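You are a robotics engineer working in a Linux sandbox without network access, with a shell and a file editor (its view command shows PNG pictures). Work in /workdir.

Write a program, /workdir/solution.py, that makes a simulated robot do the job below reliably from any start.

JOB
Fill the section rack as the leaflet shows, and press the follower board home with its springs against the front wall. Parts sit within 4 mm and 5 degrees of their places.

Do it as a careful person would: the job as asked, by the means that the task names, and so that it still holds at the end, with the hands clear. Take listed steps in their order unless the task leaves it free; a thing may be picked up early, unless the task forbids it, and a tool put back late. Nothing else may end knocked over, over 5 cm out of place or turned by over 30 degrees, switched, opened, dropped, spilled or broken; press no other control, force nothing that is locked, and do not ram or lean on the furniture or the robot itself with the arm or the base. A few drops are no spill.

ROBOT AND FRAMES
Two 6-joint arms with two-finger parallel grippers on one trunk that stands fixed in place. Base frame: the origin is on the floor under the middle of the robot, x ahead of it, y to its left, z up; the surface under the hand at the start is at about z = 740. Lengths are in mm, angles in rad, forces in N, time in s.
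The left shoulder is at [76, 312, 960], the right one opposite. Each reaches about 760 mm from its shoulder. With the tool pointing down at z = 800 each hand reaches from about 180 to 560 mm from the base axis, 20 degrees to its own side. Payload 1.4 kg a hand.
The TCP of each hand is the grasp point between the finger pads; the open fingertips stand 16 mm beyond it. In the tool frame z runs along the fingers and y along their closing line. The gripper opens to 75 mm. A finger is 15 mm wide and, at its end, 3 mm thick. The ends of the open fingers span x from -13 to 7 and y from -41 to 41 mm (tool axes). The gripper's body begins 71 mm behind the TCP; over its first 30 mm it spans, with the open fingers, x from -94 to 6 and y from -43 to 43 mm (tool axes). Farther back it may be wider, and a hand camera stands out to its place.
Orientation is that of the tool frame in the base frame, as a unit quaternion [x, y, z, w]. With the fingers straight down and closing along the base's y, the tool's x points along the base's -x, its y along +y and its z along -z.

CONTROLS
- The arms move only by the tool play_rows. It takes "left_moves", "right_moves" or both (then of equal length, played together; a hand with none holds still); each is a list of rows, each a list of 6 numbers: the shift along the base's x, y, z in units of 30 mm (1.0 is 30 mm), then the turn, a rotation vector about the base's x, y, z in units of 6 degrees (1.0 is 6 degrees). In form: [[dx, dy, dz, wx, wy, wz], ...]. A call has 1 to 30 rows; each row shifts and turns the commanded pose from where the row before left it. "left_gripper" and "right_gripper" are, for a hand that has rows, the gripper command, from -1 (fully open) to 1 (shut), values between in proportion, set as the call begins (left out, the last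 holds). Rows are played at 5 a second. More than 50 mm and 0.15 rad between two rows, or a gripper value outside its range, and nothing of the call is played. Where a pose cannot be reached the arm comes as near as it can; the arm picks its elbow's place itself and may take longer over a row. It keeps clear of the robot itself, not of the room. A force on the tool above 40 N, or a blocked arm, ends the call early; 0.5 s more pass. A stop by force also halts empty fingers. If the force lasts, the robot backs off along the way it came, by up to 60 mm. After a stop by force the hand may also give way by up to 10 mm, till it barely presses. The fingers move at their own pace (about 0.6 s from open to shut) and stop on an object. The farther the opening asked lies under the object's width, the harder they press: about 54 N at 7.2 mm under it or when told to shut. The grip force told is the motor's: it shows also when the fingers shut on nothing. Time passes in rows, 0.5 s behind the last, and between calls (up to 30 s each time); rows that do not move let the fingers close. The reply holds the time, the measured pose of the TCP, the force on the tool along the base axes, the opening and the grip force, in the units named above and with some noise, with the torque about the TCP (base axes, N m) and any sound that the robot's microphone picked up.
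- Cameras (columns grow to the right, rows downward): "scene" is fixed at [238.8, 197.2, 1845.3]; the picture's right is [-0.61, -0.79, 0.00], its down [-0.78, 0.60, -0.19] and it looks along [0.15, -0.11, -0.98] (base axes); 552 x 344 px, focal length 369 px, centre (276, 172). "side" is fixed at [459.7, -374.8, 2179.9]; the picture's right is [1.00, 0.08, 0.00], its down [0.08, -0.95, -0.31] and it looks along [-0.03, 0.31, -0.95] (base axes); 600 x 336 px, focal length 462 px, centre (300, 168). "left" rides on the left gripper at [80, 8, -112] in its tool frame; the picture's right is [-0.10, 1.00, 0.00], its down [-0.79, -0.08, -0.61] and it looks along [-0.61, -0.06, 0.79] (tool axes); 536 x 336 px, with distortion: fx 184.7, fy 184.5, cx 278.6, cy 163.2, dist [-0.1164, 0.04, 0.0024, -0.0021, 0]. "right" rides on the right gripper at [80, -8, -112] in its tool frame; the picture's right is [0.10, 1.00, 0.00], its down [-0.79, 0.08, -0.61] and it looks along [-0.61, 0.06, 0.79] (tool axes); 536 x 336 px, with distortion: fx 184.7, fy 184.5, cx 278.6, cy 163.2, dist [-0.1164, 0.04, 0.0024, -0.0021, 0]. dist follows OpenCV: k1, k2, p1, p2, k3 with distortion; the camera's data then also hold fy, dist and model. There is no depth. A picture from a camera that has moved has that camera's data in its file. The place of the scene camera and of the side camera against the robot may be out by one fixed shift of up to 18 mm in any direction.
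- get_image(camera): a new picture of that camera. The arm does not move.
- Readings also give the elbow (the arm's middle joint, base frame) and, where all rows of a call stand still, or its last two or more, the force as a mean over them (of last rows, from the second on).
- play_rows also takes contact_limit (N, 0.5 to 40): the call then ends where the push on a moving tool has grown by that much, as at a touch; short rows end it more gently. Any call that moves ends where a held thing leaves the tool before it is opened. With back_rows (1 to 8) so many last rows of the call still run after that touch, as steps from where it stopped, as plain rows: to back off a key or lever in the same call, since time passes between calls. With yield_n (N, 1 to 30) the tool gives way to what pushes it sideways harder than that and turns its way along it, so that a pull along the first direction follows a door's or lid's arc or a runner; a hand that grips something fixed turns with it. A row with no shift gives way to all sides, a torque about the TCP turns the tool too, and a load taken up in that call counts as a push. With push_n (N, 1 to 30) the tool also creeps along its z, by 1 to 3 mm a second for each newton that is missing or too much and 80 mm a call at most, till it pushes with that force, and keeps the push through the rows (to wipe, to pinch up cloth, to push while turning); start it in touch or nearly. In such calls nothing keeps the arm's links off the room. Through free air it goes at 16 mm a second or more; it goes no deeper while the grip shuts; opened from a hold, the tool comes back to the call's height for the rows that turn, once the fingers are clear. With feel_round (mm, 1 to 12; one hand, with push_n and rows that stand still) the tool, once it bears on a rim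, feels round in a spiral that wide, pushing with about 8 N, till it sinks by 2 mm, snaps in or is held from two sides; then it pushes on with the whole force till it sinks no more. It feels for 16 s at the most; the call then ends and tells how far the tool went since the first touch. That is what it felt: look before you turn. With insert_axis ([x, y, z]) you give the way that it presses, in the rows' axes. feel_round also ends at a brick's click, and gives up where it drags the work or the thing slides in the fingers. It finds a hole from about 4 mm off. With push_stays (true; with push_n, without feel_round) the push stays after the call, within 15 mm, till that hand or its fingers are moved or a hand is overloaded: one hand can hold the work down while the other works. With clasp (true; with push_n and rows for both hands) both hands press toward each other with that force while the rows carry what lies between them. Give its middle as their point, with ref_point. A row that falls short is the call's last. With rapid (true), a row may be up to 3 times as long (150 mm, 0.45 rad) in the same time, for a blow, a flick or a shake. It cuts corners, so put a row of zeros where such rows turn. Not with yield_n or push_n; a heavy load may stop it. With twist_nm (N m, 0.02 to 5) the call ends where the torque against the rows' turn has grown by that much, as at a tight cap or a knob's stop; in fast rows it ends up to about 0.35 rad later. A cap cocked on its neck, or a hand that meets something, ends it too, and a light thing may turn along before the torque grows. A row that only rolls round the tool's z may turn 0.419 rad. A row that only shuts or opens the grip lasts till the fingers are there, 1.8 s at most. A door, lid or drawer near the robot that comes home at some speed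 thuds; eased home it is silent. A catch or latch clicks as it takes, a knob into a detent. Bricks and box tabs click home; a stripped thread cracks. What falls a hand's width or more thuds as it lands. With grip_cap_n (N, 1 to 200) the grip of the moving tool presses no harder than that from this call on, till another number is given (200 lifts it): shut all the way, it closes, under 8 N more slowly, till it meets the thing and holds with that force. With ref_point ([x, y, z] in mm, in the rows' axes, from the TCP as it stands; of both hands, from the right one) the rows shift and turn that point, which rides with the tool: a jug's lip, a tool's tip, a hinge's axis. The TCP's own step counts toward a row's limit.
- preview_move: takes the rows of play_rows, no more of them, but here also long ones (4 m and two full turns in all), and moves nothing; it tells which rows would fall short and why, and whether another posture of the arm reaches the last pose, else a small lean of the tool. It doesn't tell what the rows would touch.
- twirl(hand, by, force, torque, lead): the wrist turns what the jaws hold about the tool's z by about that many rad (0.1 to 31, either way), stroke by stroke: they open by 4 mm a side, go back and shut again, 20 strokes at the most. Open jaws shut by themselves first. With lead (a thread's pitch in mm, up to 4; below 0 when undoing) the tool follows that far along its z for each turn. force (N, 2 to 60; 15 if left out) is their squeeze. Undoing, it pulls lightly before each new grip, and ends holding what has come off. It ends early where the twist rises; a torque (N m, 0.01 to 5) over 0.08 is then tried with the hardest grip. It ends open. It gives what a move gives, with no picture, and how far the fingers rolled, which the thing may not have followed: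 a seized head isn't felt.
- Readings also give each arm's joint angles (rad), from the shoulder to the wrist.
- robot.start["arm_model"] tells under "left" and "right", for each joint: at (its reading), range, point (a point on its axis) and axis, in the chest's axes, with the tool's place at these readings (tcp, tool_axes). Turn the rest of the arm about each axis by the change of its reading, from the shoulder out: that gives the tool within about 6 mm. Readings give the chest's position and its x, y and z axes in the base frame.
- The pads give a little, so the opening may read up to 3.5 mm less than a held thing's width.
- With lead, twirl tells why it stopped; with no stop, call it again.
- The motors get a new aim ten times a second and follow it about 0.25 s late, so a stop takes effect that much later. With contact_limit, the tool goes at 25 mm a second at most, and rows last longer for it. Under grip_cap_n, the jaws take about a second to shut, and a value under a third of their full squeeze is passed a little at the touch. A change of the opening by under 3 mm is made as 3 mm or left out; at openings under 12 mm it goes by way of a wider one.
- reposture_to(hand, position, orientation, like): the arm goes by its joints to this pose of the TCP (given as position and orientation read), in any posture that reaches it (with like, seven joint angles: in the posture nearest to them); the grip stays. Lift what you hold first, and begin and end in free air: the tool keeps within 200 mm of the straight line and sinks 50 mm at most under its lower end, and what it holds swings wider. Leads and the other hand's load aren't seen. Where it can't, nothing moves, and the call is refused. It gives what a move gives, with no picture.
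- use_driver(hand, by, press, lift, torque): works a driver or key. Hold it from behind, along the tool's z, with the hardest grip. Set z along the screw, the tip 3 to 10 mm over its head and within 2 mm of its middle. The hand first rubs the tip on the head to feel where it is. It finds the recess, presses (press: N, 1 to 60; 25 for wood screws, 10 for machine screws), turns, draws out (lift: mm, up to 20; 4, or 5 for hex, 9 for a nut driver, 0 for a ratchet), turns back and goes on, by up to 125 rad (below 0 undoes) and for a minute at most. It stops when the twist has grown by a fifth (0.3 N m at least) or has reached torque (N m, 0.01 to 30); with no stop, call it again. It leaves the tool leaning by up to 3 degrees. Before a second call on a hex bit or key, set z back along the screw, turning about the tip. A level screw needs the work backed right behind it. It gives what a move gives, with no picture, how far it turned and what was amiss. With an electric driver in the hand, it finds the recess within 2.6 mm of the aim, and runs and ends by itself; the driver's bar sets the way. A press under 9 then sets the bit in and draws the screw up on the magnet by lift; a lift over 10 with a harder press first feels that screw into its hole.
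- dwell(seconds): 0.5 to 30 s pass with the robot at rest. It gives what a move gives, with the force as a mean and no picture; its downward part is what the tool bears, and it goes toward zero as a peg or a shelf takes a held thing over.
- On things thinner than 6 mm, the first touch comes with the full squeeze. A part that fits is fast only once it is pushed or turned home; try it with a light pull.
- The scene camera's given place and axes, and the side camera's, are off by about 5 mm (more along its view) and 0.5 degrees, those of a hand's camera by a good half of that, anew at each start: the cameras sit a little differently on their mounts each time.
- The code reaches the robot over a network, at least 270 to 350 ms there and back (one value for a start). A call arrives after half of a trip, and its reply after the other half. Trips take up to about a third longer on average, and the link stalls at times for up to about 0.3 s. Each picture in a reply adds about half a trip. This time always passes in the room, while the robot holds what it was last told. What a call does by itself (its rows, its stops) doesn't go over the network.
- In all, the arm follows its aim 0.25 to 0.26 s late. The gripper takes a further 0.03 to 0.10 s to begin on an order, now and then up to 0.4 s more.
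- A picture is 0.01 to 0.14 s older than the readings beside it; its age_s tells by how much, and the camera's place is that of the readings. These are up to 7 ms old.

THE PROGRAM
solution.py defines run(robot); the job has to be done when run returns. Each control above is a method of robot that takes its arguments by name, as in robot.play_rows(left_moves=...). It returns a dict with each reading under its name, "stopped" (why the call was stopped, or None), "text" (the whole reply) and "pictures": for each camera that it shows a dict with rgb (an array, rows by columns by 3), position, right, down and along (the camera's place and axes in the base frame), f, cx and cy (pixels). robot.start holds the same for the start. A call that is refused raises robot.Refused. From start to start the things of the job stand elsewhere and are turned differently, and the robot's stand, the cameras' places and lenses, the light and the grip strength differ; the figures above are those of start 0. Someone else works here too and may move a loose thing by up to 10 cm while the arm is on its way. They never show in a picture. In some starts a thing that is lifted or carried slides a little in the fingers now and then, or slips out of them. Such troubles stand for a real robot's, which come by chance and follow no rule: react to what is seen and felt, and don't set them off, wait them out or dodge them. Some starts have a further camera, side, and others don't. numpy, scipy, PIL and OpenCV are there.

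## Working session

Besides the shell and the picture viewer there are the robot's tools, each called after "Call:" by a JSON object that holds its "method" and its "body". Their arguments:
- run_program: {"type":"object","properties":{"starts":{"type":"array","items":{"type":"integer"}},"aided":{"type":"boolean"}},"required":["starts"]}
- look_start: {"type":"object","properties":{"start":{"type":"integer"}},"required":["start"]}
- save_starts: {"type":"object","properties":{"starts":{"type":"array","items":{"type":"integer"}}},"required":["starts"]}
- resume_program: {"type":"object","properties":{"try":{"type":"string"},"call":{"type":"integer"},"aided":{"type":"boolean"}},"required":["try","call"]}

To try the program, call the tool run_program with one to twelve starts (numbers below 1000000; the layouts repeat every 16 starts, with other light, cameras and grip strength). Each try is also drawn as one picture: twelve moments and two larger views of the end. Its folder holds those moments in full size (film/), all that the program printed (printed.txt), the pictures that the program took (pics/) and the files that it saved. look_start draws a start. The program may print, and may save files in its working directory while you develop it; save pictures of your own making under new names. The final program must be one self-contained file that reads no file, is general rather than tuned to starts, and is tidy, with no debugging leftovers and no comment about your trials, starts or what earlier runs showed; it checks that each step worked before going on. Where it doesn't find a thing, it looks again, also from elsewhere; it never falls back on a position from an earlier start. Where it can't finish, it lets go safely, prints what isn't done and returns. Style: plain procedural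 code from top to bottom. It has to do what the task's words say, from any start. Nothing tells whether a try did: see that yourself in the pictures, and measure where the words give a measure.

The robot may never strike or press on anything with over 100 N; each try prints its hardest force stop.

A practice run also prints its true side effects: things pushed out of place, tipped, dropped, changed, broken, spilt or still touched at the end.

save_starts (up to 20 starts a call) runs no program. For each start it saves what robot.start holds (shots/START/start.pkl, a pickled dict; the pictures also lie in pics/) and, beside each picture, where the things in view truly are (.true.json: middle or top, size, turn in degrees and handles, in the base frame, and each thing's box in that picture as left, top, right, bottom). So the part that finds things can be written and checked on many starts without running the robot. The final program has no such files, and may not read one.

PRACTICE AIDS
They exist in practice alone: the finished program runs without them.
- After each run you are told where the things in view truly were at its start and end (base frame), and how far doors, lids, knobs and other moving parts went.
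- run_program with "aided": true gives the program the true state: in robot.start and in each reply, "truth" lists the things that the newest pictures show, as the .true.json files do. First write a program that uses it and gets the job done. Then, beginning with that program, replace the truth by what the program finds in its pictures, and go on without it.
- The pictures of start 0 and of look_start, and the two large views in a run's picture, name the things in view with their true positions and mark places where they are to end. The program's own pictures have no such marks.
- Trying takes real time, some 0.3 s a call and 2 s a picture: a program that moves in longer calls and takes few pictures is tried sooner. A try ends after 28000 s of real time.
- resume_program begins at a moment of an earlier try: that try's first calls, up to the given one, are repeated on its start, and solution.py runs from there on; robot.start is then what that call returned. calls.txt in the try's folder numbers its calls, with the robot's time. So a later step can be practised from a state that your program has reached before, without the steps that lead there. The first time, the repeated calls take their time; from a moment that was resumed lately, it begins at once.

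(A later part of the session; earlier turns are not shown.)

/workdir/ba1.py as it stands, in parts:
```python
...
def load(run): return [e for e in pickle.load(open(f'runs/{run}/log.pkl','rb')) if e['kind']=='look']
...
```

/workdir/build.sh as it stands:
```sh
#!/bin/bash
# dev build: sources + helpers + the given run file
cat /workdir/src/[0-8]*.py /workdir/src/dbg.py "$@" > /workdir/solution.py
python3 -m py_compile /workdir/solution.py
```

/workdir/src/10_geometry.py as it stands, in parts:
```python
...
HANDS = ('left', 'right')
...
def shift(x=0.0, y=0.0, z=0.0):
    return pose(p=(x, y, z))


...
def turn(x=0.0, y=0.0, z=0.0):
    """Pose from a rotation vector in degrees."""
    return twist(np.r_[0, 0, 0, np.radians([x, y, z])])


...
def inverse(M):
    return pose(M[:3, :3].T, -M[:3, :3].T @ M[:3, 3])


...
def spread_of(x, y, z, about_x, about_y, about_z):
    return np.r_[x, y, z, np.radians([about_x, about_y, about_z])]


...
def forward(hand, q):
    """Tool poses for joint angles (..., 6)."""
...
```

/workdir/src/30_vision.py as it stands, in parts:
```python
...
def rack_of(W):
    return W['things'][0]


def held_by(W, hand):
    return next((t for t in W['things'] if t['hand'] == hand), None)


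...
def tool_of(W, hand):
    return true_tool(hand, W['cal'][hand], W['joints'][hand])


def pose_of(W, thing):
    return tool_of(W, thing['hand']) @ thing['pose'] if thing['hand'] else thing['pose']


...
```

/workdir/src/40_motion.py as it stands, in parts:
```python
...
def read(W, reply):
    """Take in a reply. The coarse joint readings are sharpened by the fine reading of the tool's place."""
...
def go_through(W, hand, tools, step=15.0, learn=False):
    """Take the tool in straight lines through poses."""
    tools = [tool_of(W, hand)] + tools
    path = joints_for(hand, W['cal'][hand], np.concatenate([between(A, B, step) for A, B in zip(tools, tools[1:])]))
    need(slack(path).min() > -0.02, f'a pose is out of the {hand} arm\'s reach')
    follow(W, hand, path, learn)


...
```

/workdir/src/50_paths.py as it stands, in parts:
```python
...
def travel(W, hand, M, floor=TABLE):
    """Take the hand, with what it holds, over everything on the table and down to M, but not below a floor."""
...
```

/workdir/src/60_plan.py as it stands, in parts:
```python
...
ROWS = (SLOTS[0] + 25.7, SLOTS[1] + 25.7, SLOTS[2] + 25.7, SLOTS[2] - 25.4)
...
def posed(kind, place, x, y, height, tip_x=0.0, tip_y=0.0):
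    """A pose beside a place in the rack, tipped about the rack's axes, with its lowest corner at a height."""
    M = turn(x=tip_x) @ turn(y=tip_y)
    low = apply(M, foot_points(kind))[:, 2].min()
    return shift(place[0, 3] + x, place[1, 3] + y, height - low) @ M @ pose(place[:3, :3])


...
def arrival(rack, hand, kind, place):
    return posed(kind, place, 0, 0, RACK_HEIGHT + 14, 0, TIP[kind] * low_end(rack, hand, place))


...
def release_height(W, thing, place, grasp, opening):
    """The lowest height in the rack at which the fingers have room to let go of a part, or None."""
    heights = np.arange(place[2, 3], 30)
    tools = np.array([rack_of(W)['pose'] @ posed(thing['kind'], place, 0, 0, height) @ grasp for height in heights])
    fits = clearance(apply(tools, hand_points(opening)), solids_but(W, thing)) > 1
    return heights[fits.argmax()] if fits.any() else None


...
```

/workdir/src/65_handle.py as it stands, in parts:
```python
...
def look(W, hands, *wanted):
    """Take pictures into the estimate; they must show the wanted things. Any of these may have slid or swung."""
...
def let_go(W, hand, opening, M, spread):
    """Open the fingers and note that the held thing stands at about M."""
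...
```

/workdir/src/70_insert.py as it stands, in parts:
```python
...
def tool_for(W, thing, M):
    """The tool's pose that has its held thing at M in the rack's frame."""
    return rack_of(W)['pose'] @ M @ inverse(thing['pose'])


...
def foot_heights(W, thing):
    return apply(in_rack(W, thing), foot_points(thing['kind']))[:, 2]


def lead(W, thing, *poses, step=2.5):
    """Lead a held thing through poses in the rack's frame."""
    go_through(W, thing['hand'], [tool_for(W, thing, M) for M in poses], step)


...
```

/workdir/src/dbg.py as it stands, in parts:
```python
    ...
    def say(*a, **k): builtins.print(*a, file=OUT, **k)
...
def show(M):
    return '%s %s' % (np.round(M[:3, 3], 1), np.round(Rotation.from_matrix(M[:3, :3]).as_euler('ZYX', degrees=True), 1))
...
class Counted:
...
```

Call:
{"method": "resume_program", "body": {"try": "runs/023_start1", "call": 554, "aided": true}}

```text
start 1: the program crashed; ended at 1269 s after 1 calls; force stops 0; side effects: sr sec1 is still touched; picture: runs/024_start1/film.png
truly, at the start (base frame, mm): section rack middle [486.0, 77.0, 798.0], turned -90.0 degrees; separator middle [475.0, 489.0, 792.0], turned 0.0 degrees; separator middle [475.0, 456.0, 792.0], turned 0.0 degrees; separator middle [475.0, 421.0, 792.0], turned 0.0 degrees; comb section middle [561.0, 332.0, 794.0], turned -93.0 degrees; comb section middle [580.0, -123.0, 794.0], turned -92.0 degrees; comb section middle [476.0, 335.0, 794.0], turned -82.0 degrees; comb section middle [487.0, -129.0, 794.0], turned -88.0 degrees; comb section middle [398.0, 310.0, 794.0], turned -86.0 degrees; comb section middle [402.0, -158.0, 794.0], turned -102.0 degrees; comb section middle [329.0, 268.0, 794.0], turned -91.0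 degrees; comb section middle [298.0, -12.0, 794.0], turned -75.0 degrees; sprung follower board middle [475.0, -254.0, 802.0], turned -180.0 degrees
truly, at the end (base frame, mm): section rack middle [371.0, 58.0, 798.0], turned -90.0 degrees; separator middle [382.0, 59.0, 800.0], turned -90.0 degrees; separator middle [331.0, 58.0, 800.0], turned -90.0 degrees; separator middle [434.0, 58.0, 800.0], turned -90.0 degrees; comb section middle [305.0, 112.0, 800.0], turned -90.0 degrees; comb section middle [307.0, 3.0, 806.0], turned -90.0 degrees; comb section middle [408.0, 113.0, 800.0], turned 90.0 degrees; comb section middle [460.0, 4.0, 800.0], turned -90.0 degrees; comb section middle [460.0, 112.0, 800.0], turned 91.0 degrees; comb section middle [409.0, 4.0, 800.0], turned -89.0 degrees; comb section middle [356.0, 112.0, 800.0], turned 90.0 degrees; comb section middle [357.0, 4.0, 800.0], turned -90.0 degrees; sprung follower board middle [475.0, -254.0, 802.0], turned -180.0 degrees
Traceback (most recent call last):
  File "solution.py", line 1661, in run
    tell('start')
    ~~~~^^^^^^^^^
  File "solution.py", line 1660, in tell
    say(tag, r['t'], r['right_position'], r['right_gripper_width'], r['right_wrist_force'], [(t['centre'], t['tilt'], t['yaw']) for t in r['truth'] if t['name'] == 'comb section' and t['centre'][0] < 330 and t['centre'][1] < 40])
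             ~^^^^^
KeyError: 't'
```

```bash
cd /workdir; ls runs | tail -3; cat runs/024*/out.txt
```

```text
023_start13
023_start6
024_start1
```

```bash
cd /workdir && cat > ex/r2.py <<'EOF'

def run(robot):
    def tell(tag, q):
        r = robot.get_image(camera='left')
        cv2.imwrite('p_%s.jpg' % tag, r['pictures']['left']['rgb'][..., ::-1])
        say(tag, q['right_position'], q['right_gripper_width'], q['right_wrist_force'], [(t['centre'], t['tilt'], t['yaw']) for t in r['truth'] if t['name'] == 'comb section' and t['centre'][0] < 330 and t['centre'][1] < 40])
    tell('start', robot.start)
    tell('open', robot.play_rows(right_moves=[[0] * 6] * 5, right_gripper=1 - 42.8 / 37.5))
    for k in range(9):
        tell('up%d' % k, robot.play_rows(right_moves=[[0, 0, 5 / 30, 0, 0, 0]]))
EOF
./build.sh ex/r2.py
```

```text
(no output)
```

Call:
{"method": "resume_program", "body": {"try": "runs/023_start1", "call": 554, "aided": true}}

```text
start 1: the program ran to its end; ended at 1287 s after 21 calls; force stops 0; side effects: none; picture: runs/025_start1/film.png
truly, at the start (base frame, mm): section rack middle [486.0, 77.0, 798.0], turned -90.0 degrees; separator middle [475.0, 489.0, 792.0], turned 0.0 degrees; separator middle [475.0, 456.0, 792.0], turned 0.0 degrees; separator middle [475.0, 421.0, 792.0], turned 0.0 degrees; comb section middle [561.0, 332.0, 794.0], turned -93.0 degrees; comb section middle [580.0, -123.0, 794.0], turned -92.0 degrees; comb section middle [476.0, 335.0, 794.0], turned -82.0 degrees; comb section middle [487.0, -129.0, 794.0], turned -88.0 degrees; comb section middle [398.0, 310.0, 794.0], turned -86.0 degrees; comb section middle [402.0, -158.0, 794.0], turned -102.0 degrees; comb section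 middle [329.0, 268.0, 794.0], turned -91.0 degrees; comb section middle [298.0, -12.0, 794.0], turned -75.0 degrees; sprung follower board middle [475.0, -254.0, 802.0], turned -180.0 degrees
truly, at the end (base frame, mm): section rack middle [371.0, 58.0, 798.0], turned -90.0 degrees; separator middle [382.0, 59.0, 800.0], turned -90.0 degrees; separator middle [331.0, 58.0, 800.0], turned -90.0 degrees; separator middle [434.0, 58.0, 800.0], turned -90.0 degrees; comb section middle [305.0, 112.0, 800.0], turned -90.0 degrees; comb section middle [307.0, 3.0, 800.0], turned -90.0 degrees; comb section middle [408.0, 113.0, 800.0], turned 90.0 degrees; comb section middle [460.0, 4.0, 800.0], turned -90.0 degrees; comb section middle [460.0, 112.0, 800.0], turned 91.0 degrees; comb section middle [409.0, 4.0, 800.0], turned -89.0 degrees; comb section middle [356.0, 112.0, 800.0], turned 90.0 degrees; comb section middle [357.0, 4.0, 800.0], turned -90.0 degrees; sprung follower board middle [475.0, -254.0, 802.0], turned -180.0 degrees
```

```bash
cd /workdir; ls runs | tail -3; cat runs/025*/out.txt
```

```text
023_start6
024_start1
025_start1
start [308.8, -10.1, 861.1] 36.7 [-1.0, -1.2, -1.8] [([307.0, 3.0, 806.0], 0, -90.0)]
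open [308.9, -9.9, 861.3] 42.7 [-0.6, -0.2, -1.2] [([307.0, 3.0, 800.0], 0, -90.0)]
up0 [308.5, -10.2, 861.4] 42.7 [-0.2, -1.4, -1.3] [([307.0, 3.0, 800.0], 0, -90.0)]
up1 [307.6, -11.4, 862.8] 42.7 [-0.3, 0.2, -2.4] [([307.0, 3.0, 800.0], 0, -90.0)]
up2 [307.0, -12.1, 864.2] 42.7 [0.0, -0.6, -1.2] [([307.0, 3.0, 800.0], 0, -90.0)]
up3 [308.2, -11.1, 870.4] 42.7 [-0.1, 0.1, -1.2] [([307.0, 3.0, 800.0], 0, -90.0)]
up4 [308.6, -11.7, 875.5] 42.7 [-0.4, -0.2, -1.3] [([307.0, 3.0, 800.0], 0, -90.0)]
up5 [308.6, -10.9, 880.9] 42.7 [0.1, 0.7, -1.0] [([307.0, 3.0, 800.0], 0, -90.0)]
up6 [308.6, -11.4, 885.4] 42.7 [0.0, -1.2, -1.4] [([307.0, 3.0, 800.0], 0, -90.0)]
up7 [309.2, -10.8, 890.6] 42.7 [0.1, -0.5, -1.6] [([307.0, 3.0, 800.0], 0, -90.0)]
up8 [309.3, -11.0, 895.1] 42.7 [1.0, -0.6, -1.6] [([307.0, 3.0, 800.0], 0, -90.0)]
```

```bash
cd /workdir && cat > ex/r2.py <<'EOF'

def run(robot):
    W = pickle.load(open('/workdir/runs/023_start1/look_085.pkl', 'rb'))['before']; W['robot'] = Counted(robot); read(W, robot.start)
    def tell(tag):
        q = W['reading']; r = robot.get_image(camera='left')
        say(tag, q['right_position'], q['right_gripper_width'], q['right_wrist_force'], [(t['centre'], t['tilt'], t['yaw']) for t in r['truth'] if t['name'] == 'comb section' and t['centre'][0] < 330 and t['centre'][1] < 40])
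    hand = 'right'; thing = held_by(W, hand); kind = 'section'; place = shift(54.3, ROWS[3], 6) @ turn(z=180)
    look(W, HANDS, rack_of(W), thing)
    opening = 42.8
    height = release_height(W, thing, place, inverse(thing['pose']), opening) or 30
    first = min(92, foot_heights(W, thing).min() - 5)
    lead(W, thing, posed(kind, place, 0, 0, first), posed(kind, place, 0, 0, height + 8), step=8)
    lead(W, thing, posed(kind, place, 0, 0, height - 4 * (height == place[2, 3])))
    let_go(W, hand, opening, rack_of(W)['pose'] @ place, spread_of(1.5, 1, 4, 0.7, 0.5, 0.5))
    tell('open')
    inner = globals()['play']
    def spy(W, hand, commands):
        say(np.degrees(W['joints'][hand])); say(np.degrees(commands)); say(forward(hand, commands)[:, :3, 3]); inner(W, hand, commands)
    globals()['play'] = spy
    go_through(W, hand, [shift(z=45) @ tool_of(W, hand)], 6)
    tell('up')
EOF
./build.sh ex/r2.py
```

```text
(no output)
```

Call:
{"method": "resume_program", "body": {"try": "runs/023_start1", "call": 549, "aided": true}}

```text
start 1: the program ran to its end; ended at 1275 s after 9 calls; force stops 0; side effects: none; picture: runs/026_start1/film.png
truly, at the start (base frame, mm): section rack middle [486.0, 77.0, 798.0], turned -90.0 degrees; separator middle [475.0, 489.0, 792.0], turned 0.0 degrees; separator middle [475.0, 456.0, 792.0], turned 0.0 degrees; separator middle [475.0, 421.0, 792.0], turned 0.0 degrees; comb section middle [561.0, 332.0, 794.0], turned -93.0 degrees; comb section middle [580.0, -123.0, 794.0], turned -92.0 degrees; comb section middle [476.0, 335.0, 794.0], turned -82.0 degrees; comb section middle [487.0, -129.0, 794.0], turned -88.0 degrees; comb section middle [398.0, 310.0, 794.0], turned -86.0 degrees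; comb section middle [402.0, -158.0, 794.0], turned -102.0 degrees; comb section middle [329.0, 268.0, 794.0], turned -91.0 degrees; comb section middle [298.0, -12.0, 794.0], turned -75.0 degrees; sprung follower board middle [475.0, -254.0, 802.0], turned -180.0 degrees
truly, at the end (base frame, mm): section rack middle [371.0, 58.0, 798.0], turned -90.0 degrees; separator middle [382.0, 59.0, 800.0], turned -90.0 degrees; separator middle [331.0, 58.0, 800.0], turned -90.0 degrees; separator middle [434.0, 58.0, 800.0], turned -90.0 degrees; comb section middle [305.0, 112.0, 800.0], turned -90.0 degrees; comb section middle [283.0, 3.0, 800.0], turned -90.0 degrees; comb section middle [408.0, 113.0, 800.0], turned 90.0 degrees; comb section middle [460.0, 4.0, 800.0], turned -90.0 degrees; comb section middle [460.0, 112.0, 800.0], turned 91.0 degrees; comb section middle [409.0, 4.0, 800.0], turned -89.0 degrees; comb section middle [356.0, 112.0, 800.0], turned 90.0 degrees; comb section middle [357.0, 4.0, 800.0], turned -90.0 degrees; sprung follower board middle [475.0, -254.0, 802.0], turned -180.0 degrees
```

```bash
cd /workdir; cat runs/026*/out.txt
```

```text
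    1 run       79/79 c [ 53.8 -65.1 142.5] z 88.1..89.0 rot [-0.4  0.3  0.4] T [ 55. -64. 143.] tilt 1 foot 89 R 371 58 -90
      let go c [ 53.7 -65.7  64.7] z 10.7..10.7 rot [-0.  -0.   0.1] F [-1.8, -0.1, -0.8]
open [308.9, -9.9, 861.6] 42.7 [0.1, -1.3, 0.0] [([306.0, 3.0, 800.0], 0, -90.0)]
[ 49.28  16.16 114.87  25.92  79.92 -41.19]
[[ 49.19  14.21 112.7   28.04  79.85 -41.16]
 [ 49.17  13.67 111.98  29.29  79.85 -41.18]
 [ 48.58  13.15 111.24  30.55  79.84 -42.1 ]
 [ 48.56  12.67 110.48  31.8   79.83 -42.11]
 [ 48.54  12.2  109.69  33.05  79.83 -42.13]
 [ 48.53  11.77 108.87  34.31  79.1  -42.14]
 [ 48.51  11.36 108.03  35.56  79.09 -42.16]
 [ 48.49  10.97 107.16  36.82  79.08 -42.17]
 [ 48.49  10.97 107.16  36.82  79.08 -42.17]
 [ 48.49  10.97 107.16  36.82  79.08 -42.17]
 [ 48.49  10.97 107.16  36.82  79.08 -42.17]
 [ 49.08  12.24 108.17  35.95  79.81 -41.27]]
[[314.    -4.61 882.77]
 [313.88  -4.89 888.46]
 [317.44  -7.77 894.26]
 [317.31  -8.06 899.95]
 [317.19  -8.35 905.64]
 [315.46  -7.24 911.33]
 [315.33  -7.53 917.01]
 [315.2   -7.83 922.69]
 [315.2   -7.83 922.69]
 [315.2   -7.83 922.69]
 [315.2   -7.83 922.69]
 [311.34  -8.74 910.  ]]
up [310.9, -9.9, 908.6] 42.7 [0.0, -0.5, -0.1] [([283.0, 3.0, 800.0], 0, -90.0)]
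```

```bash
cd /workdir && python3 - <<'EOF'
s=open('ex/r2.py').read()
s=s.replace("""        say(np.degrees(W['joints'][hand])); say(np.degrees(commands)); say(forward(hand, commands)[:, :3, 3]); inner(W, hand, commands)
""","""        for k in range(len(commands)): inner(W, hand, commands[k:k + 1]); tell('row%d' % k)
""")
open('ex/r2.py','w').write(s)
EOF
./build.sh ex/r2.py
```

```text
(no output)
```

Call:
{"method": "resume_program", "body": {"try": "runs/023_start1", "call": 549, "aided": true}}

```text
start 1: the program ran to its end; ended at 1292 s after 32 calls; force stops 0; side effects: none; picture: runs/027_start1/film.png
truly, at the start (base frame, mm): section rack middle [486.0, 77.0, 798.0], turned -90.0 degrees; separator middle [475.0, 489.0, 792.0], turned 0.0 degrees; separator middle [475.0, 456.0, 792.0], turned 0.0 degrees; separator middle [475.0, 421.0, 792.0], turned 0.0 degrees; comb section middle [561.0, 332.0, 794.0], turned -93.0 degrees; comb section middle [580.0, -123.0, 794.0], turned -92.0 degrees; comb section middle [476.0, 335.0, 794.0], turned -82.0 degrees; comb section middle [487.0, -129.0, 794.0], turned -88.0 degrees; comb section middle [398.0, 310.0, 794.0], turned -86.0 degrees; comb section middle [402.0, -158.0, 794.0], turned -102.0 degrees; comb section middle [329.0, 268.0, 794.0], turned -91.0 degrees; comb section middle [298.0, -12.0, 794.0], turned -75.0 degrees; sprung follower board middle [475.0, -254.0, 802.0], turned -180.0 degrees
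truly, at the end (base frame, mm): section rack middle [371.0, 58.0, 798.0], turned -90.0 degrees; separator middle [382.0, 59.0, 800.0], turned -90.0 degrees; separator middle [331.0, 58.0, 800.0], turned -90.0 degrees; separator middle [434.0, 58.0, 800.0], turned -90.0 degrees; comb section middle [305.0, 112.0, 800.0], turned -90.0 degrees; comb section middle [301.0, 3.0, 800.0], turned -90.0 degrees; comb section middle [408.0, 113.0, 800.0], turned 90.0 degrees; comb section middle [460.0, 4.0, 800.0], turned -90.0 degrees; comb section middle [460.0, 112.0, 800.0], turned 91.0 degrees; comb section middle [409.0, 4.0, 800.0], turned -89.0 degrees; comb section middle [356.0, 112.0, 800.0], turned 90.0 degrees; comb section middle [357.0, 4.0, 800.0], turned -90.0 degrees; sprung follower board middle [475.0, -254.0, 802.0], turned -180.0 degrees
```

```bash
cd /workdir; cat runs/027*/out.txt
```

```text
    1 run       79/80 c [ 53.7 -65.3 142.6] z 88.1..89.1 rot [-0.4  0.3  0.3] T [ 55. -64. 143.] tilt 1 foot 89 R 371 58 -90
      let go c [ 53.9 -66.   64.3] z 10.1..10.5 rot [0.1 0.2 0. ] F [-0.6, -0.5, -0.3]
open [308.8, -10.5, 861.0] 42.7 [-1.0, -1.2, -0.6] [([307.0, 3.0, 800.0], 0, -90.0)]
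row0 [309.9, -9.6, 867.1] 42.7 [-0.8, -0.1, -1.8] [([306.0, 3.0, 801.0], 2, -90.0)]
row1 [309.2, -10.1, 872.4] 42.7 [-0.4, 0.3, -1.8] [([305.0, 3.0, 801.0], 3, -90.0)]
row2 [311.0, -9.7, 879.2] 42.7 [-1.0, 0.1, -1.6] [([301.0, 3.0, 800.0], 0, -90.0)]
row3 [312.2, -9.2, 884.6] 42.7 [-0.9, 0.3, -1.4] [([301.0, 3.0, 800.0], 0, -90.0)]
row4 [311.6, -10.1, 890.8] 42.7 [0.0, 0.6, -0.5] [([301.0, 3.0, 800.0], 0, -90.0)]
row5 [311.6, -10.1, 897.0] 42.7 [-0.5, -0.3, -1.8] [([301.0, 3.0, 800.0], 0, -90.0)]
row6 [312.4, -9.5, 902.6] 42.7 [-0.4, 0.9, -2.1] [([301.0, 3.0, 800.0], 0, -90.0)]
row7 [312.0, -10.3, 907.4] 42.7 [-0.2, -0.2, -1.1] [([301.0, 3.0, 800.0], 0, -90.0)]
row8 [311.8, -10.7, 907.7] 42.7 [-0.8, 0.5, -2.7] [([301.0, 3.0, 800.0], 0, -90.0)]
row9 [312.1, -10.6, 908.1] 42.7 [-0.7, -0.9, -2.2] [([301.0, 3.0, 800.0], 0, -90.0)]
row10 [312.1, -10.6, 908.3] 42.7 [0.2, 0.3, -2.2] [([301.0, 3.0, 800.0], 0, -90.0)]
row11 [311.4, -10.0, 908.4] 42.7 [0.2, -0.1, -1.0] [([301.0, 3.0, 800.0], 0, -90.0)]
up [311.4, -10.0, 908.4] 42.7 [0.2, -0.1, -1.0] [([301.0, 3.0, 800.0], 0, -90.0)]
```

```bash
cd /workdir && grep -A1 "stopped in row" runs/023_start13/out.txt | head -1 | cut -c1-700; ls runs/023_start13/film | head -20; tail -5 runs/023_start13/calls.txt
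```

```text
  !! play_rows stopped in row 12 (right hand): the held thing left the tool; the commanded pose is now the measured one ["right joints allow a turn about the tool's z of: [0.175, -4.189]", 'heard: thud', 'stopped in row 12 (right hand): the held thing left the tool; the commanded pose is now the measured one'] [array([ 22., -17., 113.,  85., 100., 103.])]
00_0s.png
01_42s.png
02_75s.png
03_132s.png
04_187s.png
05_267s.png
06_332s.png
07_458s.png
08_643s.png
09_839s.png
10_936s.png
11_1052s.png
465 1044.0 s play_rows
466 1046.1 s play_rows
467 1048.1 s play_rows
468 1048.6 s get_image
469 1052.0 s play_rows
```

View /workdir/runs/023_start13/film.png

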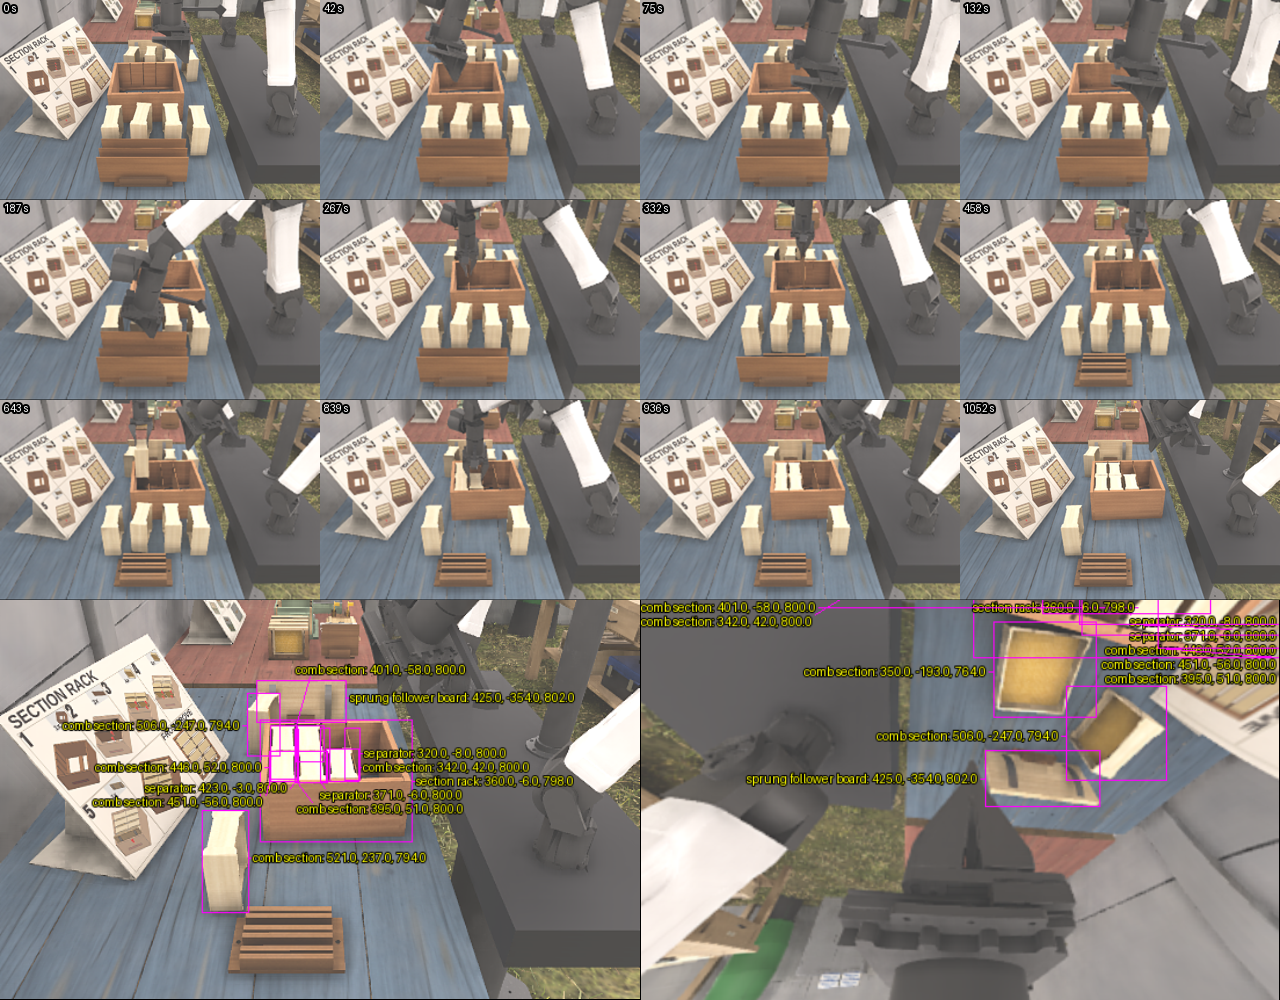

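```bash
cd /workdir && cat > ex/r2.py <<'EOF'

def run(robot):
    W = pickle.load(open('/workdir/runs/023_start13/look_070.pkl', 'rb'))['before']; W['robot'] = Counted(robot); read(W, robot.start)
    hand = 'right'; thing = held_by(W, hand)
    def tell(tag):
        q = W['reading']; r = robot.get_image(camera='right')
        say(tag, q['right_position'], q['right_gripper_width'], q['right_wrist_force'], np.degrees(W['joints'][hand]).round(), show(pose_of(W, thing)), [(t['centre'], t['tilt'], t['yaw']) for t in r['truth'] if t['name'] == 'comb section' and t['centre'][0] < 400 and t['centre'][1] < -100])
    look(W, [hand], thing); tell('start')
    inner = globals()['play']
    def spy(W, hand, commands):
        for k in range(len(commands)): inner(W, hand, commands[k:k + 1]); tell('row%d' % k)
    globals()['play'] = spy
    place = shift(54.3, ROWS[2], 6)
    try: travel(W, hand, tool_for(W, thing, arrival(rack_of(W)['pose'], hand, 'section', place)))
    except Trouble: tell('end')
EOF
./build.sh ex/r2.py
```

```text
(no output)
```

Call:
{"method": "resume_program", "body": {"try": "runs/023_start13", "call": 467, "aided": true}}

```text
start 13: the program ran to its end; ended at 1061 s after 16 calls; force stops 0; side effects: none; picture: runs/028_start13/film.png
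truly, at the start (base frame, mm): section rack middle [431.0, 11.0, 798.0], turned -87.0 degrees; separator middle [425.0, 389.0, 792.0], turned 0.0 degrees; separator middle [425.0, 356.0, 792.0], turned 0.0 degrees; separator middle [425.0, 321.0, 792.0], turned 0.0 degrees; comb section middle [521.0, 237.0, 794.0], turned -88.0 degrees; comb section middle [506.0, -247.0, 794.0], turned -99.0 degrees; comb section middle [436.0, 223.0, 794.0], turned -97.0 degrees; comb section middle [420.0, -251.0, 794.0], turned -93.0 degrees; comb section middle [346.0, 226.0, 794.0], turned -88.0 degrees; comb section middle [334.0, -218.0, 794.0], turned -90.0 degrees; comb section middle [268.0, 237.0, 794.0], turned -89.0 degrees; comb section middle [245.0, -208.0, 794.0], turned -82.0 degrees; sprung follower board middle [425.0, -354.0, 802.0], turned -180.0 degrees
truly, at the end (base frame, mm): section rack middle [360.0, -6.0, 798.0], turned -87.0 degrees; separator middle [320.0, -8.0, 800.0], turned -87.0 degrees; separator middle [371.0, -6.0, 800.0], turned -87.0 degrees; separator middle [423.0, -3.0, 800.0], turned -87.0 degrees; comb section middle [521.0, 237.0, 794.0], turned -88.0 degrees; comb section middle [506.0, -247.0, 794.0], turned -99.0 degrees; comb section middle [446.0, 52.0, 800.0], turned 93.0 degrees; comb section middle [451.0, -56.0, 800.0], turned 93.0 degrees; comb section middle [395.0, 51.0, 800.0], turned 93.0 degrees; comb section middle [401.0, -58.0, 800.0], turned 93.0 degrees; comb section middle [342.0, 42.0, 800.0], turned 93.0 degrees; comb section middle [345.0, -195.0, 764.0], turned -81.0 degrees; sprung follower board middle [425.0, -354.0, 802.0], turned -180.0 degrees
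```

```bash
cd /workdir; cat runs/028*/out.txt | cut -c1-220
```

```text
    1 run       91 c [ 196.  -128.3   79.6] z 25.0..26.1 rot [-0.6 -0.3  4.9] T [ 196.7 -126.5   80. ] tilt 0 foot 26 R 360 -6 -87
start [243.9, -209.0, 880.4] 36.9 [-0.7, 0.4, 0.8] [ 23.  -8. 134.  59. 100. 103.] [ 244.5 -206.8  765.8] [98.5  0.2  0.7] [([244.0, -209.0, 820.0], 0, -82.0)]
row0 [244.4, -208.6, 892.7] 36.9 [0.0, 0.3, -1.2] [ 23. -10. 133.  61. 100. 103.] [ 246.2 -205.8  778.3] [98.7  0.1  0.1] [([244.0, -209.0, 834.0], 0, -82.0)]
row1 [243.7, -209.8, 904.9] 36.9 [-0.3, -0.1, -0.7] [ 22. -11. 131.  65. 100. 103.] [ 245.6 -206.9  790.4] [98.5  0.2  0.1] [([243.0, -209.0, 845.0], 0, -82.0)]
row2 [242.4, -210.5, 916.3] 36.9 [0.5, 0.5, -1.6] [ 22. -12. 128.  68. 100. 103.] [ 243.6 -207.8  801.7] [98.5  0.2  0.5] [([242.0, -210.0, 856.0], 0, -82.0)]
row3 [243.7, -210.1, 929.0] 36.9 [-0.3, -0.6, -1.6] [ 22. -12. 126.  71. 100. 103.] [ 245.7 -207.   814.5] [98.5  0.1  0.1] [([242.0, -210.0, 869.0], 0, -82.0)]
row4 [244.1, -210.4, 940.8] 36.9 [0.4, 0.6, -0.8] [ 22. -13. 123.  73. 100. 103.] [ 246.  -207.2  826.3] [98.5  0.2  0.2] [([243.0, -210.0, 881.0], 0, -82.0)]
row5 [244.0, -210.5, 952.8] 36.9 [-0.9, 0.2, -1.3] [ 22. -13. 121.  76. 100. 103.] [ 246.  -207.1  838.3] [98.5  0.2  0.1] [([242.0, -210.0, 893.0], 0, -82.0)]
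  !! play_rows stopped in row 1 (right hand): the held thing left the tool; the commanded pose is now the measured one ["right joints allow a turn about the tool's z of: [0.175, -4.189]", 'heard: thud', 'stopped in row 1
TROUBLE the right arm stopped short: stopped in row 1 (right hand): the held thing left the tool; the commanded pose is now the measured one in run>travel>follow>play
end [242.2, -211.3, 965.3] 0.0 [-0.7, 0.6, -0.9] [ 22. -13. 118.  79. 100. 103.] [ 243.4 -208.2  850.7] [98.6  0.3  0.5] [([345.0, -195.0, 764.0], 90, -81.0)]
```

```bash
cd /workdir && python3 -c "
import cv2,numpy as np
a=[cv2.imread('runs/023_start6/ov_%03d.jpg'%n) for n in (1,2,3)]
cv2.imwrite('v/a.jpg',cv2.resize(np.hstack([np.vstack(a[:2]),a[2]]),None,fx=0.85,fy=0.85,interpolation=cv2.INTER_AREA))"; cat t35.py
```

```text
from core import *
import core
W,views,wanted=look_of(sys.argv[1],int(sys.argv[2]))
vs=iter(views); core.snap=lambda W,h: next(vs)
_fit=fit
def f(W,views,things,dx,reaches):
    r=_fit(W,views,things,dx,reaches)
    print(len(reaches),'merit %.0f'%merit(r[2]),'rack dx',r[0][rack_of(W)['at']][:3].round(1),'held',r[0][wanted[-1]['at']][:3].round(1),[(t['kind'][:3],c,round(float(s),2)) for t,(c,s) in zip(things,r[2]) if c>14])
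    return r
core.fit=f
try: look(W,[v['hand'] for v in views],*wanted)
except Trouble as e: print(e)
```

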